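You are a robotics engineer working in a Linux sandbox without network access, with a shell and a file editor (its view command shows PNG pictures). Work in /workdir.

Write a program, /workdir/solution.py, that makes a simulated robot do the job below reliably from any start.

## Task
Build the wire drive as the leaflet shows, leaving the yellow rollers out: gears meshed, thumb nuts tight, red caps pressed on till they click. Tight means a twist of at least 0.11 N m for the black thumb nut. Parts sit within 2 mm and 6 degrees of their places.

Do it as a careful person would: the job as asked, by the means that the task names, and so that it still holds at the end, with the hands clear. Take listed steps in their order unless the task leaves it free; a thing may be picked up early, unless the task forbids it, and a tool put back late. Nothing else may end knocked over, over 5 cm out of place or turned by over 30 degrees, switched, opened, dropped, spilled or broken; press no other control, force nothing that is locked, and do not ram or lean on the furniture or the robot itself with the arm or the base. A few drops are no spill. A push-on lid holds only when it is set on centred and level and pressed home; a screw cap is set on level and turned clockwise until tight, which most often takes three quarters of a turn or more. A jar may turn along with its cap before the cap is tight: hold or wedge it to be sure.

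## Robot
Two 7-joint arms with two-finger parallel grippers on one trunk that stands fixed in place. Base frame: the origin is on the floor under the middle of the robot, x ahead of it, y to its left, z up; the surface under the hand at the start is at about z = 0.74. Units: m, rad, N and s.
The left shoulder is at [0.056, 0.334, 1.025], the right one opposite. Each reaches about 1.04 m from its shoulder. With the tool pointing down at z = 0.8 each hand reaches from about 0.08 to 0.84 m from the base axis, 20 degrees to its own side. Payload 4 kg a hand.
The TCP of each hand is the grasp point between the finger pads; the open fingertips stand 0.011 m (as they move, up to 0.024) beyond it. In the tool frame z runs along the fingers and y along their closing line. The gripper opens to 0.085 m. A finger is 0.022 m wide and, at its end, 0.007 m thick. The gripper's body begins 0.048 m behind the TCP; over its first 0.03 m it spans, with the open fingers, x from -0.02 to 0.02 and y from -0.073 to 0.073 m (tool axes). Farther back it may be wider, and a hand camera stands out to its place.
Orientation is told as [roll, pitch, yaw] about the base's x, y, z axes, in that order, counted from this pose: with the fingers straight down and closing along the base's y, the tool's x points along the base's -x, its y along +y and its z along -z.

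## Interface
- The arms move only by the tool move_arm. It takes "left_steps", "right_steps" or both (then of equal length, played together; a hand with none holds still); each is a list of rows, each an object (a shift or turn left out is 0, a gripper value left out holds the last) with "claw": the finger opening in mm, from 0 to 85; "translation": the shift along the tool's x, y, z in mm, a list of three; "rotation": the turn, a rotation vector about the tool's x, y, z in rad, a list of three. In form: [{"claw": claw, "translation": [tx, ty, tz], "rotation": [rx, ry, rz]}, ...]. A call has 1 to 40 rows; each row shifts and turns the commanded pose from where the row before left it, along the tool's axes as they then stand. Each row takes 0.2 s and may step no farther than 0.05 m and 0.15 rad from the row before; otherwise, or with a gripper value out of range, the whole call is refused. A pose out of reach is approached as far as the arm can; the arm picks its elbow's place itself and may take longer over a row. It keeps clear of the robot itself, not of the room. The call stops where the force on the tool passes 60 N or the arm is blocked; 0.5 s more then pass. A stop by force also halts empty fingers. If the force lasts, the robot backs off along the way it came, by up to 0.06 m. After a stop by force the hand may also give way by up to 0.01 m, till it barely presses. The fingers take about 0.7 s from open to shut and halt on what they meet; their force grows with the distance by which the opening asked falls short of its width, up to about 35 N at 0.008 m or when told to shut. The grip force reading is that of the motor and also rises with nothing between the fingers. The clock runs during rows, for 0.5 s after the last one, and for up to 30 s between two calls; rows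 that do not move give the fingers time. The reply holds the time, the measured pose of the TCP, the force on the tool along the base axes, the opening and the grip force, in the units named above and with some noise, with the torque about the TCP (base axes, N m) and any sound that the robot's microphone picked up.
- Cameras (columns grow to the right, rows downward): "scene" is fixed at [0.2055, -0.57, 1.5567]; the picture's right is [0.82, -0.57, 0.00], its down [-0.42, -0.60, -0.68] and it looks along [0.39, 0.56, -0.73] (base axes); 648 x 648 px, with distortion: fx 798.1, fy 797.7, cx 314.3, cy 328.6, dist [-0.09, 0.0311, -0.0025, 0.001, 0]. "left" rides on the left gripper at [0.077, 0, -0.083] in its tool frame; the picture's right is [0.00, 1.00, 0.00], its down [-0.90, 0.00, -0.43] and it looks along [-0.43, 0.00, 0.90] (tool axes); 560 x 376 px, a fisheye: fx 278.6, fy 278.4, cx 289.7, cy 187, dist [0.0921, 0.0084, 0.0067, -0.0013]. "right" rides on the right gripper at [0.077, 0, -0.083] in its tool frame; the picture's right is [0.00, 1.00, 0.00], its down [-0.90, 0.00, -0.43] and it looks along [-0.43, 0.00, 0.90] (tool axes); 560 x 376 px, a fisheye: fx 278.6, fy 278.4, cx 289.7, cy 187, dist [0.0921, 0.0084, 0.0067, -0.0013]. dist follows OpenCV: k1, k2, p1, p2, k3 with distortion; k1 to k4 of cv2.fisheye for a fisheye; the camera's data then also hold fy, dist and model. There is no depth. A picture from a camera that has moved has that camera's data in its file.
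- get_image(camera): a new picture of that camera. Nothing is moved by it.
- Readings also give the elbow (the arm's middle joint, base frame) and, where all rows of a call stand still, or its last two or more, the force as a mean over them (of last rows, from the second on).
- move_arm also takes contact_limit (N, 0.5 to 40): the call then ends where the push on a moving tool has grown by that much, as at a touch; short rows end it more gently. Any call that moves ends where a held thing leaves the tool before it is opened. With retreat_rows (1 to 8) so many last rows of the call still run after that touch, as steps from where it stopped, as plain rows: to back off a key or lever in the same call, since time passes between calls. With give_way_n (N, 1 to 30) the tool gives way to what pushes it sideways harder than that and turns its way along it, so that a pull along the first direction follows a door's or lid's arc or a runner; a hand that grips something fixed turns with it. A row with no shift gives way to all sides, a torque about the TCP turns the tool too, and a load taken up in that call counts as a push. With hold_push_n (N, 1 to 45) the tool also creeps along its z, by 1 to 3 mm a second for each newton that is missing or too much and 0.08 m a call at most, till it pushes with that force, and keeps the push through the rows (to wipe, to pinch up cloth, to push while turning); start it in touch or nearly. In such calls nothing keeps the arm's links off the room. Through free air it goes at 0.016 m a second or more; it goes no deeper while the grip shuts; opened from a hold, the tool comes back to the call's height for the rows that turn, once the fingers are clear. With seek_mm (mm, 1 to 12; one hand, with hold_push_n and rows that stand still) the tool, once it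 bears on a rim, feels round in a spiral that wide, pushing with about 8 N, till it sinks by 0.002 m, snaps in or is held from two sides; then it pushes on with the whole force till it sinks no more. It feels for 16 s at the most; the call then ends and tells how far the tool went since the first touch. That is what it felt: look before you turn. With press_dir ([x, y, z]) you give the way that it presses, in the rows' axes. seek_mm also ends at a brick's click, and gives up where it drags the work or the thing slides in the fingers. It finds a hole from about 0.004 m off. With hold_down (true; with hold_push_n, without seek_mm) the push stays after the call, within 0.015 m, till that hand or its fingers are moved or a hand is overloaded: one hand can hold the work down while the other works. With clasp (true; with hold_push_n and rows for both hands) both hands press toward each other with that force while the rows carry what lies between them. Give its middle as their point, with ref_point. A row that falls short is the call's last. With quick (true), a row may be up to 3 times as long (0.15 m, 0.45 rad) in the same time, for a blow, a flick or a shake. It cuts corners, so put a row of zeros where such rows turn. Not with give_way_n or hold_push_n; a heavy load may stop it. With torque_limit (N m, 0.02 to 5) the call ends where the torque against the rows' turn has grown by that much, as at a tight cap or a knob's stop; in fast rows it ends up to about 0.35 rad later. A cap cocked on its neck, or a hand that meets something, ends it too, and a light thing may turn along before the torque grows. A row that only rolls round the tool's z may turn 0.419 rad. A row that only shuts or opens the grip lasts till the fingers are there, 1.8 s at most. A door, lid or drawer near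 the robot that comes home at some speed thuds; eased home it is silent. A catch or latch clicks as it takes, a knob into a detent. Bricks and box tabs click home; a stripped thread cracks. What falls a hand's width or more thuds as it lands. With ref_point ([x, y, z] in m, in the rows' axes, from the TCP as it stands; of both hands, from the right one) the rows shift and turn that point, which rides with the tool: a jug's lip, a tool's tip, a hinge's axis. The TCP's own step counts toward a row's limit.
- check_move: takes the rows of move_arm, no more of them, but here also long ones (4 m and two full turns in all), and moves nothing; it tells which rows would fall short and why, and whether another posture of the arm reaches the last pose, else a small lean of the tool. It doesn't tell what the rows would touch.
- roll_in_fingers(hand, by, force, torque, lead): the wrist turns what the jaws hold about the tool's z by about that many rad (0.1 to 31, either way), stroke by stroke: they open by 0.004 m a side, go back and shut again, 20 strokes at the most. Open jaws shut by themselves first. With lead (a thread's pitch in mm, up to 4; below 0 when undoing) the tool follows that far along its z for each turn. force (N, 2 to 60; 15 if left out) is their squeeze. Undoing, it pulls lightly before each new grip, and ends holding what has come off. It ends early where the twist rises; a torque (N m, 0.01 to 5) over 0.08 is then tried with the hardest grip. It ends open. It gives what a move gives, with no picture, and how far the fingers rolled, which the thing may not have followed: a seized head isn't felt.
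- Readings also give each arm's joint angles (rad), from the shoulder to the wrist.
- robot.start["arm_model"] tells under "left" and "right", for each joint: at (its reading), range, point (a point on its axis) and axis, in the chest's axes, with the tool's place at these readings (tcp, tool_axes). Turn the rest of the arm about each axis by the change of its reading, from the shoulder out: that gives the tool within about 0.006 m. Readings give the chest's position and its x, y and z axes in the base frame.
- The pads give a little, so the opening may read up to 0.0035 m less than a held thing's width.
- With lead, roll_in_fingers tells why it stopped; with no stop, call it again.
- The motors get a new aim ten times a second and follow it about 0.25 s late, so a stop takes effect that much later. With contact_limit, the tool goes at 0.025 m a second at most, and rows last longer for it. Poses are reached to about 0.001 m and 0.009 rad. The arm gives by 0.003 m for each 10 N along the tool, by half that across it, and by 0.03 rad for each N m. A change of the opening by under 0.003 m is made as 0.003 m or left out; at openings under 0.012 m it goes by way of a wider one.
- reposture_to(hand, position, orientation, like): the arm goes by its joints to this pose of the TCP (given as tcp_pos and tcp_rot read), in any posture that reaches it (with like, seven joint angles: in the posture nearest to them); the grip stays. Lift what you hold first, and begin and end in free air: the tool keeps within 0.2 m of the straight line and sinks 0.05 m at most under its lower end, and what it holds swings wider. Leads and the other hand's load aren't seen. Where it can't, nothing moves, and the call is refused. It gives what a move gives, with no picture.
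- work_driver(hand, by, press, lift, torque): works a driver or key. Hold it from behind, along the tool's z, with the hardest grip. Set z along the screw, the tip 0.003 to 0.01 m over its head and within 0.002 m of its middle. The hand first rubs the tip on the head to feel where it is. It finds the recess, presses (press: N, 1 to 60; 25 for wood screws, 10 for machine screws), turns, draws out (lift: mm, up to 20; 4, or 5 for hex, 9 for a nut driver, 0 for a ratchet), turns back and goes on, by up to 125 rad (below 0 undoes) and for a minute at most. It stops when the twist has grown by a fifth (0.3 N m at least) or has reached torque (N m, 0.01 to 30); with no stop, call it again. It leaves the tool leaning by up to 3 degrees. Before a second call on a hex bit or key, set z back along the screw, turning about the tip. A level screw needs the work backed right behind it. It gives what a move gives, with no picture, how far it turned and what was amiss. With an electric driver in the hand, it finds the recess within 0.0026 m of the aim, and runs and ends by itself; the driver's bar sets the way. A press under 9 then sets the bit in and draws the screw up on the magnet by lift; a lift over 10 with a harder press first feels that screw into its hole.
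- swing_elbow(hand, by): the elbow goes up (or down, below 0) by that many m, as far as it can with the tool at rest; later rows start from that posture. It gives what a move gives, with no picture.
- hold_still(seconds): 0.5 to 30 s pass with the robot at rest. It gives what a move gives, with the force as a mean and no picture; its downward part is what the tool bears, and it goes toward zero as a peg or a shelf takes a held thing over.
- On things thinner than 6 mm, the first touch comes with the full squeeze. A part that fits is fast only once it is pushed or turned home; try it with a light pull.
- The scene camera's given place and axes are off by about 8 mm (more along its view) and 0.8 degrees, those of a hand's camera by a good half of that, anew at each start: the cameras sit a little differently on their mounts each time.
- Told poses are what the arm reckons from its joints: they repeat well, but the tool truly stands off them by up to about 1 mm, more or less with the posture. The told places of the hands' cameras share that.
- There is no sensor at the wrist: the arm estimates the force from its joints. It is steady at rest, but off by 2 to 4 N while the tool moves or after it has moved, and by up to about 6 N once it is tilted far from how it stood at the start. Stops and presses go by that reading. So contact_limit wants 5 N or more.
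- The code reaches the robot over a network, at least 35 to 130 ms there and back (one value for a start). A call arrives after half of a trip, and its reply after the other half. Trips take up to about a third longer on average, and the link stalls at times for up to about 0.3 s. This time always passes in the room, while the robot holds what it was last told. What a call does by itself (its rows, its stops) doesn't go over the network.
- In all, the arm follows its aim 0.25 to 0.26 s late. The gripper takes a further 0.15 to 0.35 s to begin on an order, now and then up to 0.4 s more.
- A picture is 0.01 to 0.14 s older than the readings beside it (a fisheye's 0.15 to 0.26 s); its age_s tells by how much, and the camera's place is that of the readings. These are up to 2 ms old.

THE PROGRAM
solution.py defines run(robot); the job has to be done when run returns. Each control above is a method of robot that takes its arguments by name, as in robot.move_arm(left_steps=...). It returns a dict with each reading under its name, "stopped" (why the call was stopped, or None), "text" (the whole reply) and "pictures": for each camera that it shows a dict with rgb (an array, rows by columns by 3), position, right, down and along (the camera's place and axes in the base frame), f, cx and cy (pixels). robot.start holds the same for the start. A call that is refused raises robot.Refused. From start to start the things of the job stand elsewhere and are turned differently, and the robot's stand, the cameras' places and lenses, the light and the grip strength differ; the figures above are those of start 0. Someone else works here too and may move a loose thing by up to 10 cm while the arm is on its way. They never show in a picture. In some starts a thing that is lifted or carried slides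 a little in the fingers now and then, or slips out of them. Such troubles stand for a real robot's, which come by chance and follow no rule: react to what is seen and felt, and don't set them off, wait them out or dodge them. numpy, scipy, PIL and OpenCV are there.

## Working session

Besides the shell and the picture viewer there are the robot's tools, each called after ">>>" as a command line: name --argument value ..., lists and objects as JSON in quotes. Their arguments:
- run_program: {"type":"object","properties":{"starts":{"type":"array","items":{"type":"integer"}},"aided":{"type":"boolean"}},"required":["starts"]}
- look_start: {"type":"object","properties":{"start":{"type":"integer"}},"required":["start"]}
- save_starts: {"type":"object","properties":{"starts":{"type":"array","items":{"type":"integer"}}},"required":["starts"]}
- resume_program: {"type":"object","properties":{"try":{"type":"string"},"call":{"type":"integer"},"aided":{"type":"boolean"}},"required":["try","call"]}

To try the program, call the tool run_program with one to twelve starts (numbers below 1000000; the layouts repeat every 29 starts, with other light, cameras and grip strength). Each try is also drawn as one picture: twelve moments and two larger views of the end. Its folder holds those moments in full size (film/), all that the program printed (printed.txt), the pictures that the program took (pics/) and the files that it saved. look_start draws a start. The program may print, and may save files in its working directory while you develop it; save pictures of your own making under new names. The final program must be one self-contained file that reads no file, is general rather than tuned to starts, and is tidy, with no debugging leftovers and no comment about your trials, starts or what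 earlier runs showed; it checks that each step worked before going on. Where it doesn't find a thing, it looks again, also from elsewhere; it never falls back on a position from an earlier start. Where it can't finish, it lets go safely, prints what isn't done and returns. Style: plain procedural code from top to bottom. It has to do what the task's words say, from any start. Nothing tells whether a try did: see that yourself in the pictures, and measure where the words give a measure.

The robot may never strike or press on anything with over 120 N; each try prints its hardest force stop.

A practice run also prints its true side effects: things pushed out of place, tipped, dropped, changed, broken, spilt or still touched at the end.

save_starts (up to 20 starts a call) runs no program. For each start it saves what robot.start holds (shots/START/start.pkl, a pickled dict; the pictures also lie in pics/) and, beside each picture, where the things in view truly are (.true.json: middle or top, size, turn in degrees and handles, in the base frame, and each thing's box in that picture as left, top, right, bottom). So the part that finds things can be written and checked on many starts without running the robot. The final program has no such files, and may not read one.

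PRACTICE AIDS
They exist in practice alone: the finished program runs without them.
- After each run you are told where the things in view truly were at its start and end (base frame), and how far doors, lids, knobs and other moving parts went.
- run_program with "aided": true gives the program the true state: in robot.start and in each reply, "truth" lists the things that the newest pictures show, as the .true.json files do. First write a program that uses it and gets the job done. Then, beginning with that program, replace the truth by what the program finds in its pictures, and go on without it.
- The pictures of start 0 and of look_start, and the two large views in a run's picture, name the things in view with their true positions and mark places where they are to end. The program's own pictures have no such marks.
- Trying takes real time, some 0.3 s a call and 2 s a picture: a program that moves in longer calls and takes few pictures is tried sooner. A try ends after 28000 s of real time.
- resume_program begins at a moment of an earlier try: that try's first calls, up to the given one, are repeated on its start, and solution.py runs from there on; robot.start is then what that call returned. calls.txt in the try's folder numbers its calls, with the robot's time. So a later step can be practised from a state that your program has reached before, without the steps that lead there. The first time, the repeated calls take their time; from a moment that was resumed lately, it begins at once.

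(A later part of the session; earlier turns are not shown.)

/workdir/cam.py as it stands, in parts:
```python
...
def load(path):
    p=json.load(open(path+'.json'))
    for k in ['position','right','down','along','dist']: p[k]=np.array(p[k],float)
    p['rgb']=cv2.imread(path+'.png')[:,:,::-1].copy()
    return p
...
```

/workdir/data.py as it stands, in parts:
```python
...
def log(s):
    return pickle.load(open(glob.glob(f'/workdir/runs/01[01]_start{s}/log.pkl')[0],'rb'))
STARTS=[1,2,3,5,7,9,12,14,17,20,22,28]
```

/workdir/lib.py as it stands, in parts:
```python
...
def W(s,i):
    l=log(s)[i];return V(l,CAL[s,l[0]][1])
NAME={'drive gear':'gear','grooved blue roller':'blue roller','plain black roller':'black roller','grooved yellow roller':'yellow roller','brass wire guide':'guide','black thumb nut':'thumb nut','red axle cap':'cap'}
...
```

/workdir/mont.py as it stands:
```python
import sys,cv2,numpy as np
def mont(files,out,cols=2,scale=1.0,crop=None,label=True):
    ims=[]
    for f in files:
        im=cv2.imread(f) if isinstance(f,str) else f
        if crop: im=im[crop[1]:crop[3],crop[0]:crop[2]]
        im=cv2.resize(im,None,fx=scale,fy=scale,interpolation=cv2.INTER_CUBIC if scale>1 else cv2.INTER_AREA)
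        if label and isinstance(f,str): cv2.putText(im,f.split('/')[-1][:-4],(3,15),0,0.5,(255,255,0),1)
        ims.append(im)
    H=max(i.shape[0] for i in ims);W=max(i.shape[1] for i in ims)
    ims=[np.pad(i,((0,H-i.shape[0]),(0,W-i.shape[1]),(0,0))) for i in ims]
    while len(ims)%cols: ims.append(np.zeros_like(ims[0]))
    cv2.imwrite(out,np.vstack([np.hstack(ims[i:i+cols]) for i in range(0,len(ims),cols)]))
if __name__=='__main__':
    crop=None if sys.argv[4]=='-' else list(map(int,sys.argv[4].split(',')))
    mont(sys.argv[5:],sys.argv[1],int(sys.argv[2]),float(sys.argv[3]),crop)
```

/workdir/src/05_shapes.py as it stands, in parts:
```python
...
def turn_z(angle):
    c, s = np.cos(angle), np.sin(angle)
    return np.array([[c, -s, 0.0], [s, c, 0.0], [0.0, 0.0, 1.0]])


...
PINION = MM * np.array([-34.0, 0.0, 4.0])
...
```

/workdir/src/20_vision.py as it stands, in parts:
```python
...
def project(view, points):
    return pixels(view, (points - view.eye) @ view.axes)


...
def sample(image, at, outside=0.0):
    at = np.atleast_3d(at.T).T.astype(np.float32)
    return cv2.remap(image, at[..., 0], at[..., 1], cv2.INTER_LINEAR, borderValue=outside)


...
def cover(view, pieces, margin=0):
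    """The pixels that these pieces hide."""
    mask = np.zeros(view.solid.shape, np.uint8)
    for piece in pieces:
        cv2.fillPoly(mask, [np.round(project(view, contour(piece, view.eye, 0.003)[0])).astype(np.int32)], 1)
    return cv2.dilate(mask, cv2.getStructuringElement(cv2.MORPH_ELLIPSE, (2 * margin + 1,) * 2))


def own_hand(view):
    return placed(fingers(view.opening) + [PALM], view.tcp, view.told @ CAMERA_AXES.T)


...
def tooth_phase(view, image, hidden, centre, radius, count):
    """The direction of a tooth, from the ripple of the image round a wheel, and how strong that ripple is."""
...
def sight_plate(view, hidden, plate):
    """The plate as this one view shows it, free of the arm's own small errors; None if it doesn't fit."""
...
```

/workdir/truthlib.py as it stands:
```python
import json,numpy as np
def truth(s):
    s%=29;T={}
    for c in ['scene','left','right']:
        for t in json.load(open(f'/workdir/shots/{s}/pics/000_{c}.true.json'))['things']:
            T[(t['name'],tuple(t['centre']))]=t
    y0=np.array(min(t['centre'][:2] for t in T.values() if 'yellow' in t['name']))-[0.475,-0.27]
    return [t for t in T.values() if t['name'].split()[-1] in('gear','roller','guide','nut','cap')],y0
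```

```bash
cd /workdir && cat src/30_parts.py src/x_data.py lib.py data.py
```

```text
# ---------------------------------------------------------------- finding the parts

def colour_of(view, window, inside):
    red, yellow = view.red[window][inside], view.yellow[window][inside]
    if np.percentile(yellow, 80) > 0.3:
        return "brass"
    if np.percentile(red, 70) > 0.6:
        return "red"
    return "blue" if np.percentile(yellow, 20) < -0.42 and np.percentile(red, 30) < 0.08 else "grey"


def hub_contrast(view, position):
    """How much brighter a gear's hub at about this place would be than its bore."""
    tops = position + MM * np.stack([*np.mgrid[-3:3.1:0.5, -3:3.1:0.5].reshape(2, -1), np.full(169, 10)], 1)
    ring, bore = [np.log(sample(view.rgb, project(view, tops[:, None] + drum((radius, 0))[::2])).mean(2) + 10)
                  for radius in (6.8, 3)]
    return (np.percentile(ring, 20, axis=1) - np.median(bore, axis=1)).max()


def stances(name):
    """The ways in which a part may rest on the table."""
    return [turn_z(yaw) for yaw in np.arange(0, np.pi, 0.26 if name == "guide" else 4)]


def stencil(view, name, position, axes, corner, size):
    """The pixels that a part would fill, in a square of this size."""
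    def filled(piece):
        mask = np.zeros((size, size), np.uint8)
        outline = cv2.convexHull(np.int32(16 * (project(view, piece @ axes.T + position) - corner)))
        return cv2.fillConvexPoly(mask, outline, 1, shift=4) > 0

    inside = np.any([filled(piece) for piece in KINDS[name].body], 0)
    return inside & ~np.all([filled(rim) for rim in KINDS[name].bore], 0) if KINDS[name].bore else inside


def match_stencil(view, hidden, name, axes, pixel, table):
    """Slides a part's outline about near the pixel. Returns the part at the best place, with its score."""
    z = table - min((piece @ axes[2]).min() for piece in KINDS[name].body)
    position = on_level(view, pixel, z)
    scale = view.focal[0] / np.linalg.norm(position - view.eye)
    half, slide, band = int(0.03 * scale) + 4, int(0.009 * scale) + 2, int(0.003 * scale) + 1
    corner = np.round(pixel).astype(int) - half
    inside = stencil(view, name, position, axes, corner, 2 * half + 1)
    outside = (cv2.dilate(np.uint8(inside), cv2.getStructuringElement(cv2.MORPH_ELLIPSE, (2 * band + 1,) * 2)) > 0) & ~inside
    patch = np.stack(np.meshgrid(*(corner[:, None] - slide + np.arange(2 * (half + slide) + 1))), -1)
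    known = np.float32(sample(hidden, patch, 1) == 0)
    solid = sample(view.solid, patch) * known
    (solid_in, known_in), (solid_out, known_out) = [
        [cv2.matchTemplate(image, np.float32(mask / max(mask.sum(), 1)), cv2.TM_CCORR) for image in (solid, known)]
        for mask in (inside, outside)]
    score = solid_in / np.maximum(known_in, 0.85) - solid_out / np.maximum(known_out, 0.05)
    row, column = np.unravel_index(score.argmax(), score.shape)
    position = on_level(view, pixel + [column - slide, row - slide], z)
    bonus = 0.15 * min(hub_contrast(view, position), 1) - 0.12 if name == "gear" else 0
    return SimpleNamespace(name=name, position=position, axes=axes, score=score[row, column] + bonus,
                           clarity=MM * scale * min(known_in[row, column], known_out[row, column]) ** 3)


def detect(view, hidden, table):
    """The parts that lie on the table in this view."""
    mask = cv2.morphologyEx(np.uint8((view.solid > 0.5) & (hidden == 0)), cv2.MORPH_CLOSE, np.ones((3, 3), np.uint8))
    for outline in cv2.findContours(mask, cv2.RETR_LIST, cv2.CHAIN_APPROX_SIMPLE)[0]:
        if cv2.contourArea(outline) < 2500:
            cv2.drawContours(mask, [outline], 0, 1, -1)
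    depth = cv2.distanceTransform(mask, cv2.DIST_L2, 5)
    peaks = np.argwhere((depth >= cv2.dilate(depth, np.ones((9, 9), np.uint8))) & (depth > 3))
    found, tried = [], []
    for row, column in sorted(peaks, key=lambda peak: -depth[tuple(peak)]):
        pixel, radius = np.array([column, row], float), depth[row, column]
        ray = on_level(view, pixel, table) - view.eye
        distance = np.linalg.norm(ray)
        if (distance > 0.55 or -ray[2] < 0.45 * distance or not 0.0035 < radius * distance / view.focal[0] < 0.026
                or any(np.linalg.norm(pixel - other) < 1.2 * wide for other, wide in tried)):
            continue
        tried.append((pixel, radius))
        window = np.s_[max(row - int(radius), 0):row + int(radius) + 1, max(column - int(radius), 0):column + int(radius) + 1]
        colour = colour_of(view, window, mask[window] > 0)
        found += [match_stencil(view, hidden, name, axes, pixel, table)
                  for name in KINDS if KINDS[name].colour == colour for axes in stances(name)]
    parts = []
    for part in sorted(found, key=lambda part: -part.score):
        if part.score > 0.5 and all(np.linalg.norm((part.position - other.position)[:2]) > 0.022 for other in parts):
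            parts.append(part)
    return parts


def gear_teeth(eye):
    """The top edges of a gear's flanks, but for those behind its hub. One tooth points along x."""
    rise = np.array([0.2, 0.5, 0.8])
    flank = 15.64 + 4.08 * rise + 0.5j * (2.74 - 1.83 * rise + 3.2 * rise * (1 - rise))
    slope = 4.08 + 0.5j * (3.2 * (1 - 2 * rise) - 1.83)
    turns = np.exp(2j * np.pi * np.arange(18) / 18)[:, None]
    at = (turns * np.r_[flank, flank.conj(), 19.85]).ravel()
    way = (turns * np.r_[-slope, slope.conj(), 1j]).ravel()
    points = MM * np.stack([at.real, at.imag, np.full(len(at), -2.0)], 1)
    at_hub_top = points + (eye - points) * 0.012 / (eye[2] + 0.002)
    in_sight = np.linalg.norm(at_hub_top[:, :2], axis=1) > 0.0095
    return points[in_sight], unit(np.stack([way.real, way.imag, 0 * way.real], 1))[in_sight]


def part_edges(name, eye):
    shape = KINDS[name]
    pieces = shape.body + shape.rims * int(eye[2] > shape.height)
    edges = [contour(piece, eye, 0.0012) for piece in pieces]
    if name == "gear" and eye[2] > shape.height:
        edges[0] = gear_teeth(eye)
    return [np.vstack(column) for column in zip(*edges)]


def refine(view, hidden, part, shifts, turns, reaches=(3, 2, 1.5, 1.5)):
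    """Fits a part's edges to the view; it may shift and turn along these vectors. Adds the share that fits."""
    def pose_of(values):
        return part.position + values[:len(shifts)] @ shifts, turn_by(values[len(shifts):] @ turns) @ part.axes

    def camera_of(values, _):
        position, axes = pose_of(values)
        return (view.eye - position) @ axes, axes.T @ view.axes

    count = len(shifts) + len(turns)
    values, support = fit_edges([view], [hidden], lambda eye: part_edges(part.name, eye), camera_of,
                                np.zeros(count), np.ones(count), reaches)
    position, axes = pose_of(values)
    return changed(part, position=position, axes=axes, fit=support[0, 1])


def pin_down(view, hidden, part):
    """The exact place and turn of a part that rests on the table."""
    twists = {"gear": np.radians([0, 5, 10, 15]), "guide": np.radians([0, -12, 12])}.get(part.name, [0.0])
    fits = [refine(view, hidden, changed(part, axes=turn_z(twist) @ part.axes),
                   0.002 * np.eye(3)[:2], [0.1 * UP]) for twist in twists]
    return max(fits, key=lambda fitted: fitted.fit)
import pickle
LOG=[]
def snap(bot,hand,tag,**extra):
    r=bot.robot.get_image(camera=hand)
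    LOG.append((hand,{k:v for k,v in bot.read.items() if k not in('pictures','text')},r['pictures'][hand],tag,dict(extra,truth=r.get('truth'))))
    return r
def say(bot,hand,tag):
    r=bot.read;h=hand
    print(tag,h[0],r['clock'],r[h+'_tcp_pos'],r[h+'_tcp_rot'],'w',r[h+'_grip_width'],r[h+'_grip_force'],r[h+'_joint angles'],{k:str(v)[:150] for k,v in r.items() if not k.startswith(('left_','right_','chest','left j','right j','arm_')) and k not in('text','clock','stopped','pictures','truth')} or '',flush=True)
def view_pose(hand,target,winding,lean,dist,up=0.2):
    pose=np.array([0,0,0,yaw_at(hand,target,winding),lean]);R=tool_axes(pose);a=np.radians(25.5)-up
    pose[:3]=target-R@(np.array([-np.sin(a),0,np.cos(a)])*dist+CAMERA_IN_TOOL)
    return within_reach(hand,pose)
def run(robot):
    bot=SimpleNamespace(robot=robot,read=robot.start,arm={h:SimpleNamespace(position=np.zeros(3),axes=DOWN,pose=np.zeros(5)) for h in HANDS})
    T={}
    def learn(tr):
        for t in tr or []: T[(t['name'],tuple(np.round(t['centre'],2)))]=t
    learn(robot.start['truth'])
    y0=np.array(min(t['centre'][:2] for t in T.values() if 'yellow' in t['name']))-[0.475,-0.27]
    C=np.array([*(y0+[.52,-.01]),.79])
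    try:
        for h in HANDS: reset_posture(bot,h);say(bot,h,'reset')
        for h in HANDS:
            s=SIDE[h]
            for x,y,lean in [(-.13,.16,0.0),(.06,.16,-.25)]:
                p=within_reach(h,[C[0]+x,C[1]+s*y,0.96,s*0.1,lean]);move(bot,h,p,rest=2);say(bot,h,'survey');snap(bot,h,'survey')
            for w,lean,d in [(.5,0,.16),(.5,-.5,.16),(1.4,0,.16),(1.9,-.45,.16),(2.5,0,.16),(3.4,0,.16),(3.4,.45,.19)]:
                move(bot,h,view_pose(h,C,w,lean,d),rest=2);say(bot,h,'cal');snap(bot,h,'cal')
            move(bot,h,at_height(bot.arm[h].pose,.95),rest_pose(h))
        G={'gear':(.018,.010),'roller':(.0356,.002),'guide':(.012,.016),'nut':(.024,.017),'cap':(.023,.002)}
        for h in HANDS:
            for t in list(T.values()):
                k=t['name'].split()[-1];c=np.array(t['centre'])
                if k not in G or 'yellow' in t['name'] or (c[1]>0)!=(h=='left'): continue
                w,g=G[k];rel=c[:2]-C[:2]
                yaw=yaw_at(h,c,0.3)
                if k=='guide': yaw=yaw_at(h,c,0.2+np.pi/2);yaw+=wrap(np.radians(t['yaw'])-yaw,np.pi)
                elif abs(rel[0])<.16 and abs(rel[1])<.17:
                    if rel[0]>0.05 and abs(rel[1])<.1: continue
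                    a=np.arctan2(-rel[1],-rel[0]);yaw=yaw_at(h,c,0.1+np.pi);yaw+=wrap(a-yaw)
                    if abs(yaw-azimuth(h,c))>5.3: continue
                p=np.array([c[0],c[1],.74+g+fingertip(w),yaw,0])
                if stretch(h,at_height(p,.86))>REACH or (k=='guide' and np.linalg.norm(rel)<.17): continue
                move(bot,h,at_height(bot.arm[h].pose,.89),at_height(p,.89),claw=w+.016,rest=2);snap(bot,h,'look',thing=t)
                ok=move(bot,h,at_height(p,.805),pace=.02,rest=2);r=snap(bot,h,'above',thing=t)
                now=[u for u in r['truth'] if u['name']==t['name'] and np.linalg.norm(np.array(u['centre'])-c)<.002]
                if not ok or not now: say(bot,h,'MOVED '+t['name']);continue
                if not move(bot,h,p,pace=.005,contact_limit=12): say(bot,h,'BLOCKED '+t['name']);continue
                set_claw(bot,h,w-.009);snap(bot,h,'shut',thing=t);say(bot,h,'shut '+t['name'])
                ok=move(bot,h,at_height(p,.87),pace=.02,rest=2);snap(bot,h,'lift',thing=t);say(bot,h,'lift' if ok else 'DROP')
                if ok:
                    ok=move(bot,h,at_height(p,.87)+[-.06,0,0,0,0],at_height(p,.87),rest=2);snap(bot,h,'carry',thing=t);say(bot,h,'carry' if ok else 'DROP')
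                if ok:
                    ok=move(bot,h,raised(p,.012),pace=.02)
                    move(bot,h,p,pace=.003,contact_limit=8);say(bot,h,'back dz %.1f'%(1e3*(measured(bot,h)[0][2]-p[2])));set_claw(bot,h,w+.012)
                else:
                    bot.read=robot.hold_still(seconds=2);set_claw(bot,h,.085);r=snap(bot,h,'dropped',thing=t)
                    print('DROPPED',t['name'],t['centre'],yaw,[(u['centre'],u['tilt']) for u in r['truth'] if u['name']==t['name']])
            move(bot,h,at_height(bot.arm[h].pose,.93),rest_pose(h))
    finally: pickle.dump(LOG,open('log.pkl','wb'))
import glob,time,pickle,sys
for f in sorted(glob.glob('/workdir/src/[0-9]*.py')): exec(compile(open(f).read(),f,'exec'))
from data import *
from mont import mont
from truthlib import truth
np.set_printoptions(precision=2,suppress=True,linewidth=170)
MOUNT0=np.r_[CAMERA_IN_TOOL@CAMERA_AXES,0,0,0]
def V(l,mount=MOUNT0): return make_view(l[2],l[1][l[0]+'_tcp_pos'],l[1][l[0]+'_grip_width'],mount)
def draw(v,pieces,sc=1,im=None,col=(0,255,255)):
    if im is None: im=cv2.resize(v.rgb[:,:,::-1].astype(np.uint8),None,fx=sc,fy=sc,interpolation=cv2.INTER_CUBIC)
    for p in pieces: cv2.polylines(im,[np.round(((project(v,contour(p,v.eye,.001)[0])+.5)*sc-.5)*16).astype(np.int32)],True,col,1,cv2.LINE_AA,4)
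    return im
import os
if os.path.exists('/workdir/cal.pkl'): CAL=pickle.load(open('/workdir/cal.pkl','rb'))
def W(s,i):
    l=log(s)[i];return V(l,CAL[s,l[0]][1])
NAME={'drive gear':'gear','grooved blue roller':'blue roller','plain black roller':'black roller','grooved yellow roller':'yellow roller','brass wire guide':'guide','black thumb nut':'thumb nut','red axle cap':'cap'}
def HID(s,i,v):
    p=CAL[s,log(s)[i][0]][0]
    return cover(v,own_hand(v)+placed([PLATE]+UNDER_PLATE+ON_PLATE,p[:3],turn_z(p[3])),2)
import pickle,glob,numpy as np,functools
@functools.lru_cache(None)
def log(s):
    return pickle.load(open(glob.glob(f'/workdir/runs/01[01]_start{s}/log.pkl')[0],'rb'))
STARTS=[1,2,3,5,7,9,12,14,17,20,22,28]
```

```bash
cd /workdir && cat t_det.py t_ref.py truthlib.py mont.py && ls runs runs/011_start3 2>/dev/null | head -70; python3 -c "
import json
d=json.load(open('shots/0/pics/000_scene.true.json'))
print(json.dumps(d)[:1500])"; ls shots/0 shots/0/pics
```

```text
from lib import *
import collections
R=collections.defaultdict(list);bad=[];t0=time.time();n=0
for s in STARTS[:int(sys.argv[1])]:
    T0=truth(s)[0]
    for i,l in enumerate(log(s)):
        if l[3] not in('survey','cal','look','above'): continue
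        v=W(s,i);n+=1;T=[t for t in l[4]['truth'] if t['name'] in NAME]
        if i<18: T+=T0
        for p in detect(v,HID(s,i,v),CAL[s,l[0]][0][2]-.046):
            d=[np.linalg.norm(p.position[:2]-t['centre'][:2]) for t in T];t=T[int(np.argmin(d))]
            ok=min(d)<.015
            if ok and NAME[t['name']]==p.name: R[p.name].append((p.score,min(d)*1e3,p.clarity))
            else: bad.append((s,i,p.name,NAME[t['name']] if ok else None,round(float(p.score),2),round(float(p.clarity),2),p.position[:2].round(2).tolist()))
print((time.time()-t0)/n)
for k,r in R.items():
    r=np.array(r);c=r[:,2]>.7;print(k,len(r),c.sum(),'score',np.percentile(r[c,0],[0,2,10,50]),'err',np.percentile(r[c,1],[50,90,99,100]),'far',np.percentile(r[~c,0],[2,10,50]),np.percentile(r[~c,1],[50,90,99]))
print(collections.Counter((b[2],b[3]) for b in bad));print(collections.Counter((b[2],b[3]) for b in bad if b[5]>.7))
for b in sorted([b for b in bad if b[5]>.7],key=lambda b:-b[4])[:14]: print(b)
from lib import *
import collections
R=collections.defaultdict(list);F=collections.defaultdict(list);ims=[];t0=time.time();E=collections.defaultdict(list);Y=collections.defaultdict(list)
for s in STARTS:
    O=collections.defaultdict(list)
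    for i,l in enumerate(log(s)):
        if l[3] not in('cal','look','above'): continue
        v=W(s,i);H=HID(s,i,v);tb=CAL[s,l[0]][0][2]-.046
        for t in l[4]['truth']:
            if t['name'] not in NAME or 'yellow' in t['name']: continue
            n=NAME[t['name']];c=np.array(t['centre']);ray=c-v.eye;d=np.linalg.norm(ray)
            if d>.25 or -ray[2]<.7*d: continue
            if i>=18 and np.linalg.norm(c-l[4]['thing']['centre'])>.002: continue
            m=cover(v,placed(KINDS[n].body,c,np.eye(3)))>0
            if m.sum()<50 or (H[m]>0).any() or m[[0,-1]].any() or m[:,[0,-1]].any(): continue
            p0=max((match_stencil(v,H,n,a,project(v,c),tb) for a in stances(n)),key=lambda p:p.score);p=pin_down(v,H,p0)
            F[n].append(p.fit);O[l[0],n,tuple(t['centre'])].append((p,l[3],i,p0))
            if n in('gear','black roller'):
                o='gear' if n!='gear' else 'black roller'
                F[n+' as other'].append(pin_down(v,H,match_stencil(v,H,o,np.eye(3),project(v,c),tb)).fit)
            if n in('gear','guide'): Y[n].append(wrap(np.degrees(np.arctan2(p.axes[1,0],p.axes[0,0])-CAL[s,l[0]][0][3])-t['yaw'],20 if n=='gear' else 180))
            if l[3]=='above' and sum(k==n for k,_ in ims)<6:
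                u=project(v,c).astype(int);im=cv2.resize(v.rgb[u[1]-45:u[1]+45,u[0]-45:u[0]+45,::-1].astype(np.uint8),None,fx=2.8,fy=2.8,interpolation=cv2.INTER_CUBIC)
                X=part_edges(n,(v.eye-p.position)@p.axes)[0]@p.axes.T+p.position
                for q in (project(v,X)-u+45.5)*2.8-.5: im[int(round(q[1])),int(round(q[0]))]=(255,255,0)
                ims.append((n,im))
    for (h,n,c),o in O.items():
        if len(o)<3: continue
        P=np.array([p.position[:2] for p,*_ in o]);med=np.median(P,0)
        for (p,tag,i,p0) in o:
            R[n].append(np.linalg.norm(p.position[:2]-med)*1e3)
            w=unit((p.position-W(s,i).eye)[:2]);E[n].append([(p.position[:2]-med)@w*1e3,np.cross(np.r_[w,0],np.r_[p.position[:2]-med,0])[2]*1e3,(p0.position[:2]-med)@w*1e3])
for k in R: print(k,len(R[k]),np.percentile(R[k],[50,90,99,100]),'along/across/stencil',np.mean(E[k],0),np.std(E[k],0))
for k in F: print(k,'fit',np.percentile(F[k],[0,1,10,50,90,99,100]))
for k in Y: print(k,'yaw',np.percentile(Y[k],[0,1,10,50,90,99,100]))
mont([im for _,im in sorted(ims,key=lambda a:a[0])],'v/a.png',6)
import json,numpy as np
def truth(s):
    s%=29;T={}
    for c in ['scene','left','right']:
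        for t in json.load(open(f'/workdir/shots/{s}/pics/000_{c}.true.json'))['things']:
            T[(t['name'],tuple(t['centre']))]=t
    y0=np.array(min(t['centre'][:2] for t in T.values() if 'yellow' in t['name']))-[0.475,-0.27]
    return [t for t in T.values() if t['name'].split()[-1] in('gear','roller','guide','nut','cap')],y0
import sys,cv2,numpy as np
def mont(files,out,cols=2,scale=1.0,crop=None,label=True):
    ims=[]
    for f in files:
        im=cv2.imread(f) if isinstance(f,str) else f
        if crop: im=im[crop[1]:crop[3],crop[0]:crop[2]]
        im=cv2.resize(im,None,fx=scale,fy=scale,interpolation=cv2.INTER_CUBIC if scale>1 else cv2.INTER_AREA)
        if label and isinstance(f,str): cv2.putText(im,f.split('/')[-1][:-4],(3,15),0,0.5,(255,255,0),1)
        ims.append(im)
    H=max(i.shape[0] for i in ims);W=max(i.shape[1] for i in ims)
    ims=[np.pad(i,((0,H-i.shape[0]),(0,W-i.shape[1]),(0,0))) for i in ims]
    while len(ims)%cols: ims.append(np.zeros_like(ims[0]))
    cv2.imwrite(out,np.vstack([np.hstack(ims[i:i+cols]) for i in range(0,len(ims),cols)]))
if __name__=='__main__':
    crop=None if sys.argv[4]=='-' else list(map(int,sys.argv[4].split(',')))
    mont(sys.argv[5:],sys.argv[1],int(sys.argv[2]),float(sys.argv[3]),crop)
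runs:
003_start0
004_start0
005_start0
006_start0
007_start0
008_start0
009_start0
010_start1
010_start22
011_start12
011_start14
011_start17
011_start2
011_start20
011_start28
011_start3
011_start5
011_start7
011_start9

runs/011_start3:
calls.txt
film
film.png
log.pkl
pics
printed.txt
solution.py
{"time_s": 0.0, "things": [{"name": "drive gear", "centre": [0.686, 0.061, 0.75], "size": [0.039, 0.039, 0.02], "yaw": -128.0, "tilt": 0, "foot_top_z": [0.74, 0.76], "box": [331, 294, 359, 318]}, {"name": "grooved blue roller", "centre": [0.556, -0.17, 0.746], "size": [0.036, 0.036, 0.012], "yaw": -15.0, "tilt": 0, "foot_top_z": [0.74, 0.752], "box": [360, 446, 391, 475]}, {"name": "drive gear", "centre": [0.593, -0.091, 0.75], "size": [0.039, 0.039, 0.02], "yaw": -74.0, "tilt": 0, "foot_top_z": [0.74, 0.76], "box": [344, 391, 375, 420]}, {"name": "grooved blue roller", "centre": [0.622, -0.179, 0.746], "size": [0.036, 0.036, 0.012], "yaw": 104.0, "tilt": 0, "foot_top_z": [0.74, 0.752], "box": [407, 424, 437, 453]}, {"name": "drive gear", "centre": [0.578, 0.137, 0.75], "size": [0.039, 0.039, 0.02], "yaw": 112.0, "tilt": 0, "foot_top_z": [0.74, 0.76], "box": [239, 295, 267, 319]}, {"name": "plain black roller", "centre": [0.714, -0.274, 0.746], "size": [0.036, 0.036, 0.012], "yaw": 148.0, "tilt": 0, "foot_top_z": [0.74, 0.752], "box": [515, 439, 546, 469]}, {"name": "drive gear", "centre": [0.431, 0.276, 0.75], "size": [0.039, 0.039, 0.02], "yaw": -129.0, "tilt": 0, "foot_top_z": [0.74, 0.76], "box": [103, 284, 131, 307]}, {"name": "plain black roller", "centre": [0.368, -0.142, 0.746], "size": [0.036, 0.036, 0.012], "yaw": 18.0, "tilt": 0, "foot_top_z": [0.74, 0.752], "box": [214, 509, 246, 542]}, {"name": "brass wire guide", "centre": [0.648, 0.157, 0.754], "size": [0.02, 0
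shots/0:
pics
start.pkl

shots/0/pics:
000_left.json
000_left.png
000_left.true.json
000_right.json
000_right.png
000_right.true.json
000_scene.json
000_scene.png
000_scene.true.json
```

View /workdir/start0/pics/000_scene.png

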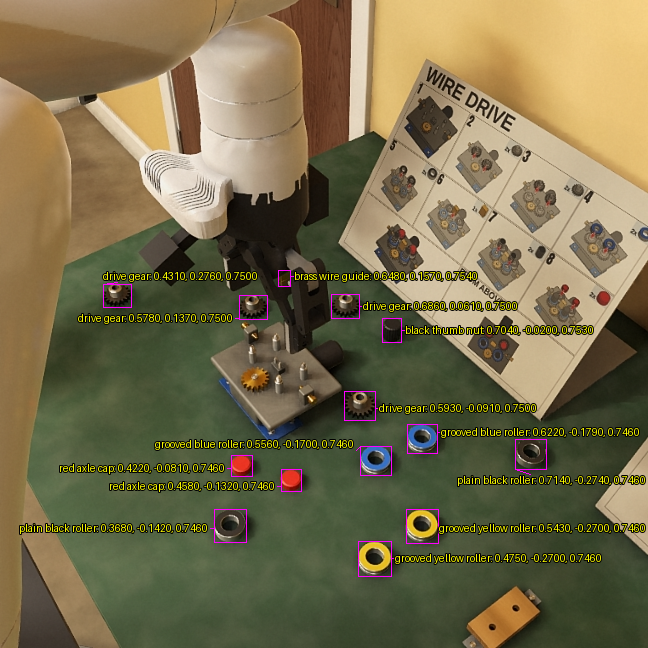

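```bash
cd /workdir && cat > t_x.py <<'E'
from lib import *
import json
for s in [0,7,12]:
    T={}
    for c in ['scene','left','right']:
        for t in json.load(open(f'/workdir/shots/{s}/pics/000_{c}.true.json'))['things']: T[t['name'],tuple(t['centre'])]=t
    print(s,truth(s)[1])
    for t in T.values():
        if t['name'] not in NAME: print('  ',t['name'],t['centre'],t['size'],t['yaw'],t.get('foot_top_z'))
L=log(12)
mont([cv2.cvtColor(L[i][2]['rgb'],cv2.COLOR_RGB2BGR) for i in (0,1,9,10,2,3)],'v/a.png',2,0.9)
for i in (0,1,9,10,2,3): print(L[i][0],L[i][1][L[i][0]+'_tcp_pos'],L[i][1][L[i][0]+'_tcp_rot'])
E
python3 t_x.py
```

```text
0 [0. 0.]
7 [0.05 0.  ]
   copper contact tip [0.55, -0.58, 0.927] [0.014, 0.012, 0.03] -90.0 [0.912, 0.942]
12 [0.05 0.  ]
   silver nozzle [0.55, -0.58, 0.897] [0.025, 0.025, 0.094] -90.0 [0.85, 0.944]
left [0.4408, 0.1503, 0.9588] [0.002, 0.0, 0.099]
left [0.6313, 0.1506, 0.9596] [-0.004, -0.248, 0.101]
right [0.4403, -0.1694, 0.9607] [0.002, 0.0, -0.098]
right [0.6303, -0.1706, 0.9602] [0.002, -0.246, -0.098]
left [0.6089, -0.0131, 0.8614] [0.002, 0.002, -0.086]
left [0.569, -0.01, 0.8716] [-0.002, -0.504, -0.086]
```

View /workdir/v/a.png

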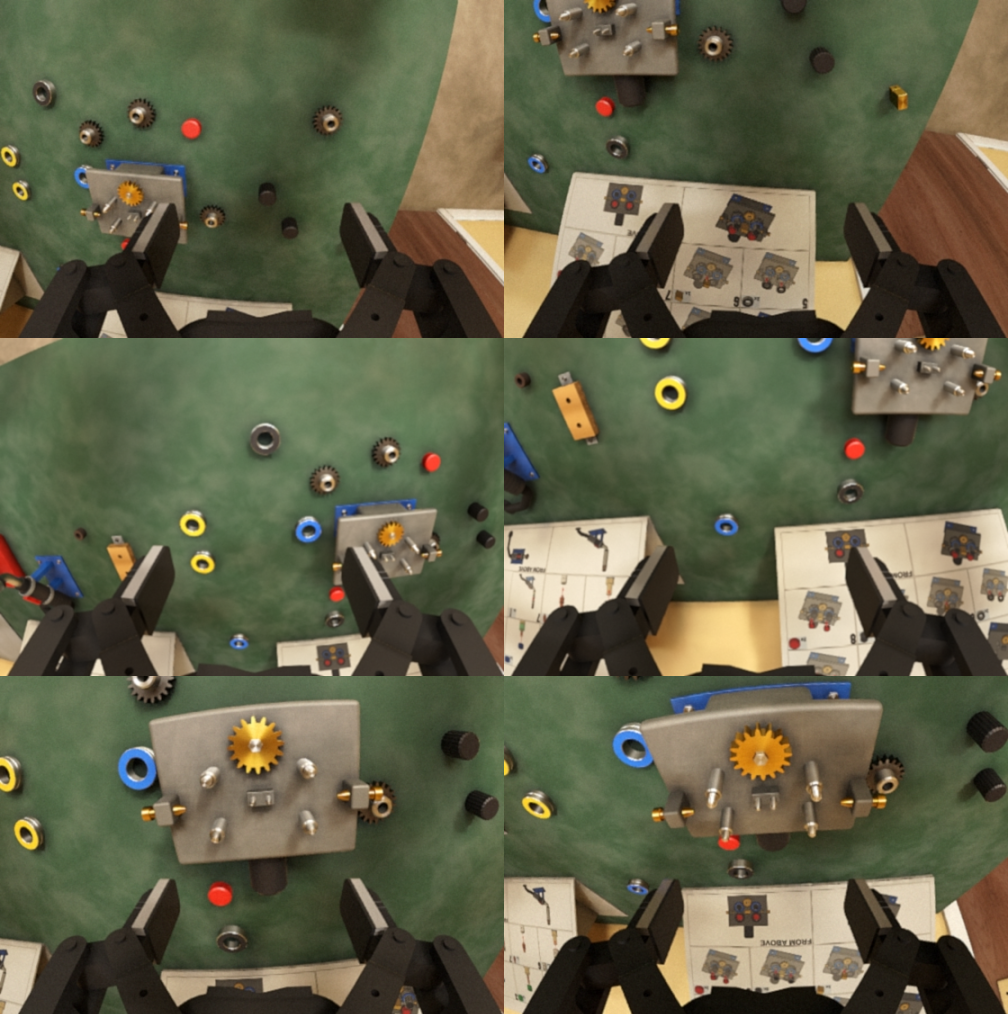

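```bash
cd /workdir && cat t_cal.py && cat > t_x.py <<'E'
from lib import *
for s in STARTS:
    out=[]
    for i in (2,3,4,6,7,11,13,15):
        l=log(s)[i];v=W(s,i);p=CAL[s,l[0]][0];H=cover(v,own_hand(v),3)
        ph,a=tooth_phase(v,v.yellow,H,p[:3]+turn_z(p[3])@(PINION+[0,0,.004]),.0157,16)
        q=sight_plate(v,cover(v,own_hand(v),8),p)
        out.append('%.1f/%.2f %s'%(np.degrees(ph),a,None if q is None else np.round((q-p)[:3]*1e3,1)))
    print(s,' | '.join(out[:5]))
E
python3 t_x.py; tail -c 1500 runs/009_start0/printed.txt; head -30 runs/009_start0/calls.txt
```

```text
from lib import *
C={};PL=[]
for s in STARTS:
  for h in HANDS:
    t=time.time();vs=[V(l) for l in log(s) if l[0]==h and l[3]=='cal']
    _,plate=spot_plate(vs[0]);o=truth(s)[1]+[.525,-.01]
    m=MOUNT0
    for n in (1,3): plate,m,sup,play=calibrate(vs[:n],plate,m,(12,6,3))
    plate,m,sup,play=calibrate(vs,plate,m,(10,5,2,1.5,1.5))
    print(s,h[0],(plate-[*o,.786,0])*1e3,(m-MOUNT0)*1e3,sup[:,1],'play',play.std(0)[:3]*1e3,round(time.time()-t,1))
    C[s,h]=(plate,m);PL.append(play)
pickle.dump(C,open('cal.pkl','wb'));print(np.mean(PL,0)*1e3)
1 -0.1/0.32 [-0.  -0.  -0.1] | -0.7/0.13 [-0.1  0.1  0.3] | 0.3/0.28 [ 0.1  0.  -0.2] | 1.3/0.10 [ 0.  -0.1 -0.2] | 11.1/0.20 [-0.   0.1  0.1]
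2 0.1/0.27 [ 0.2  0.1 -0.1] | -0.0/0.20 [ 0.  -0.  -0.4] | 0.5/0.20 [-0.2 -0.2 -0.2] | 10.4/0.07 [ 0.1  0.1 -0. ] | 11.2/0.27 [ 0.1  0.1 -0. ]
3 0.0/0.26 [-0.  -0.2  0.1] | -0.2/0.14 [-0.   0.1  0.1] | 0.4/0.17 [ 0.1  0.1 -0.2] | 10.4/0.05 [-0.1  0.1 -0.1] | 10.9/0.31 [ 0.  -0.2  0.1]
5 0.8/0.21 [ 0.  -0.4 -0.1] | 2.6/0.09 [ 0.1  0.5 -0.1] | 1.2/0.14 [-0.  -0.1 -0.3] | 10.6/0.08 [-0.1 -0.1 -0. ] | 11.1/0.25 [-0.  -0.2  0.2]
7 0.0/0.30 [ 0.1  0.1 -0.2] | -0.4/0.19 [ 0.1 -0.1  0.3] | 0.6/0.18 [-0.   0.  -0.2] | 10.7/0.19 [-0.  -0.2  0. ] | -10.5/0.32 [0.1 0.4 0.1]
9 -0.3/0.33 [ 0.  0. -0.] | -1.3/0.09 [ 0.  -0.1 -0. ] | 0.4/0.19 [ 0.1 -0.   0. ] | 10.3/0.13 [-0.2  0.1 -0.1] | 10.8/0.30 [ 0.1 -0.1  0.2]
12 0.6/0.23 [ 0.3 -0.2  0.1] | 0.9/0.11 [-0.1  0.1 -0. ] | 1.3/0.14 [-0.  -0.3 -0.3] | 8.2/0.03 [-0.3  0.3 -0.5] | -10.9/0.21 [0.2 0.1 0.2]
14 0.2/0.27 [ 0.2 -0.   0.4] | -1.4/0.14 [-0.  -0.2 -0.1] | 0.4/0.19 [-0.2  0.  -0.1] | 10.5/0.10 [-0.2  0.3 -0.7] | 10.7/0.30 [ 0.3 -0.1  0.3]
17 -0.0/0.32 [-0.  -0.2 -0.1] | -0.0/0.24 [-0.   0.1  0.1] | 0.3/0.26 [-0.1  0.3 -0.3] | 3.1/0.01 [-0.1  0.2 -0.3] | 11.0/0.28 [ 0.1 -0.1  0.1]
20 -0.2/0.31 [0.2 0.1 0.2] | -0.7/0.20 [ 0.1 -0.2 -0.2] | 0.1/0.25 [-0.   0.1 -0.1] | 11.1/0.12 [ 0.4  0.  -0. ] | -10.5/0.25 [-0.2  0.5 -0.3]
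22 0.1/0.35 [ 0.2  0.1 -0.2] | -1.1/0.07 [-0.4 -0.1  0.1] | 0.3/0.23 [-0.  -0.1 -0.1] | 10.4/0.13 [-0.1 -0.3 -0.2] | -11.0/0.27 [ 0.2  0.1 -0. ]
28 -0.3/0.34 [0.  0.1 0.4] | -2.2/0.11 [ 0.  -0.2  0.1] | 0.1/0.27 [-0.1  0.1  0. ] | 1.3/0.06 [-0.   0.1 -0.5] | 10.5/0.18 [-0.  -0.  -0.1]
9]
chest position: [0.0, -0.0002, 1.0248]
chest axes: [[1.0, 0.0, 0.0], [0.0, 1.0, 0.0], [0.0, 0.0, 1.0]]
fingers rolled: 9.652
strokes: 6
stopped: the twist at the wrist rose to the torque asked for
roll 0.2 l 488.8 [0.5064, 0.0203, 0.8495] [-0.009, -0.002, 1.541] F [-0.3, 0.1, -0.1] T [-0.05, 0.0, 0.08] w 0.0356 0.1 q7 0.773 {'fingers rolled': 0.035, 'strokes': 2}
   foot height 22.3572839287456
the twist at the wrist rose to the torque asked for
roll 0.3 l 502.3 [0.5063, 0.0204, 0.8497] [-0.01, 0.0, 1.398] F [0.5, -1.0, -1.5] T [-0.04, -0.13, 0.0] w 0.0352 0.1 q7 0.894 {'fingers rolled': 0.017, 'strokes': 2}
   foot height 22.557283928745576
the twist at the wrist rose to the torque asked for
roll 0.4 l 516.3 [0.5064, 0.0206, 0.8501] [-0.01, 0.0, 1.209] F [-1.3, -0.5, -1.4] T [0.05, -0.24, -0.1] w 0.0356 0.0 q7 1.054 {'fingers rolled': 0.035, 'strokes': 2}
   foot height 22.957283928745532
the twist at the wrist rose to the torque asked for
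roll 0.6 l 527.0 [0.5061, 0.0208, 0.8502] [0.004, -0.009, -0.794] F [-0.7, -0.3, -0.4] T [-0.03, -0.08, -0.03] w 0.0356 0.1 q7 2.777 {'fingers rolled': 2.007, 'strokes': 2}
   foot height 23.057283928745523
None
roll 0.9 l 552.6 [0.5072, 0.02, 0.8503] [-0.002, -0.014, -0.674] F [0.2, -1.2, -0.9] T [0.07, -0.02, 0.03] w 0.0352 0.1 q7 2.677 {'fingers rolled': 2.007, 'strokes': 2}
   foot height 23.15728392874551
None
 l 555.5 [0.5068, 0.0197, 0.8909] [-0.002, -0.014, -0.674] F [0.0, -1.7, -1.4] T [0.13, -0.01, 0.0] w 0.0352 0.1 q7 2.709 
1 1.9 s move_arm
2 3.7 s move_arm
3 5.6 s move_arm
4 7.2 s move_arm
5 8.3 s hold_still
6 8.4 s get_image
7 10.3 s move_arm
8 11.4 s hold_still
9 11.5 s get_image
10 12.9 s move_arm
11 14.0 s hold_still
12 14.0 s get_image
13 15.8 s move_arm
14 17.2 s move_arm
15 18.6 s move_arm
16 19.7 s hold_still
17 19.8 s get_image
18 23.9 s move_arm
19 25.0 s hold_still
20 25.1 s get_image
21 25.9 s move_arm
22 27.5 s move_arm
23 28.3 s move_arm
24 29.8 s move_arm
25 30.5 s move_arm
26 32.1 s move_arm
27 32.9 s move_arm
28 34.6 s move_arm
29 35.4 s move_arm
30 37.0 s move_arm
```

```bash
cd /workdir && python3 - <<'E'
from truthlib import *
from mont import mont
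O={s:truth(s)[1].round(2).tolist() for s in range(29)};print(O)
a=[s for s in O if O[s][1]>.12][:2]
mont([f'shots/{s}/pics/000_{c}.png' for s in a for c in('scene','right')],'v/a.png',2,0.75)
E
```

```text
{0: [0.0, 0.0], 1: [0.05, 0.1], 2: [0.05, 0.0], 3: [0.0, 0.1], 4: [0.0, 0.05], 5: [0.05, 0.05], 6: [0.05, 0.0], 7: [0.05, 0.0], 8: [0.0, -0.05], 9: [0.1, 0.0], 10: [0.0, 0.05], 11: [0.0, -0.05], 12: [0.05, 0.0], 13: [0.0, 0.15], 14: [0.0, 0.0], 15: [0.05, 0.0], 16: [0.0, 0.05], 17: [0.05, 0.0], 18: [0.0, -0.05], 19: [0.0, -0.05], 20: [0.0, -0.05], 21: [0.05, 0.0], 22: [0.1, 0.15], 23: [0.0, 0.0], 24: [0.0, 0.05], 25: [0.0, -0.05], 26: [0.05, 0.1], 27: [0.0, 0.05], 28: [0.1, 0.05]}
```

View /workdir/v/a.png

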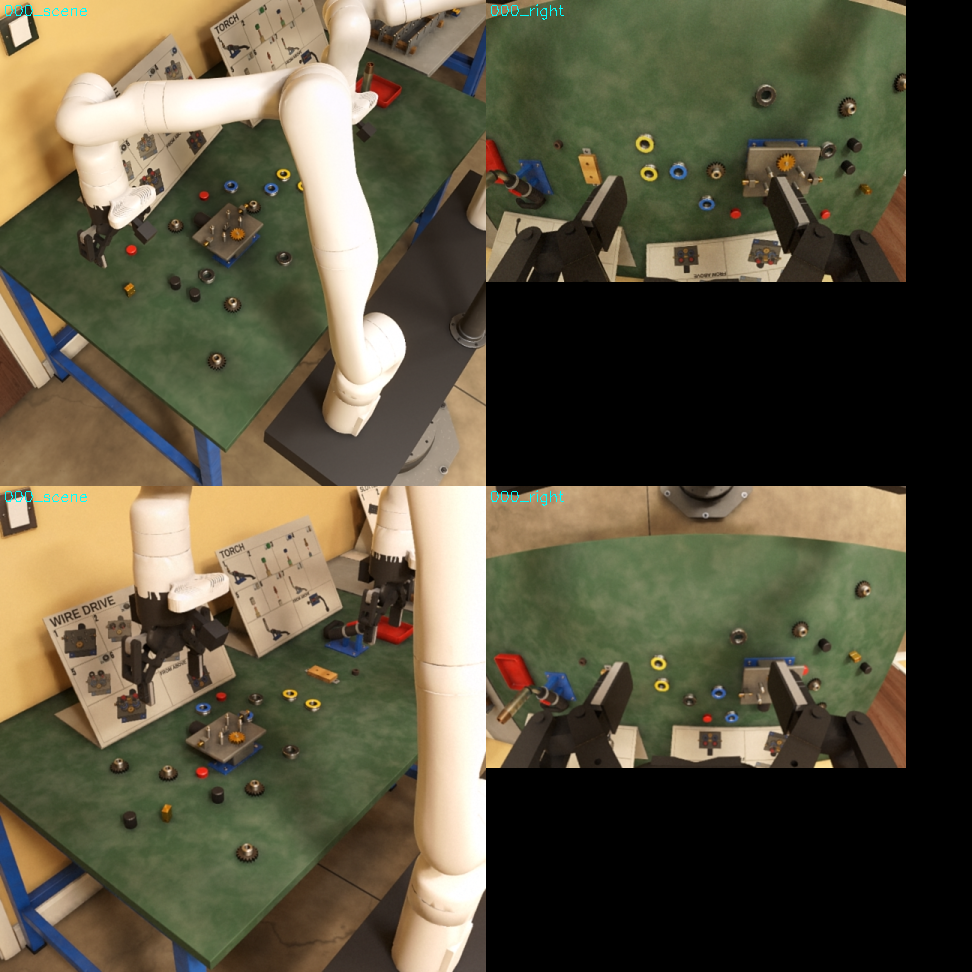

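```bash
cd /workdir && cat > t_x.py <<'E'
from lib import *
ims=[]
for s in (1,7):
    for i in (2,4,6,7):
        l=log(s)[i];v=W(s,i);p=CAL[s,l[0]][0];c=p[:3]+turn_z(p[3])@(PINION+[0,0,.004])
        g=np.stack(np.broadcast_arrays(np.arange(-.024,.024,.0002)[None,:],-np.arange(-.024,.024,.0002)[:,None],0.),-1)+c
        im=sample(v.rgb,project(v,g))[...,::-1].astype(np.uint8).copy();cv2.line(im,(120,120),(240,120),(255,255,0),1);ims.append(im)
mont(ims,'v/a.png',4)
E
python3 t_x.py
```

```text
(no output)
```

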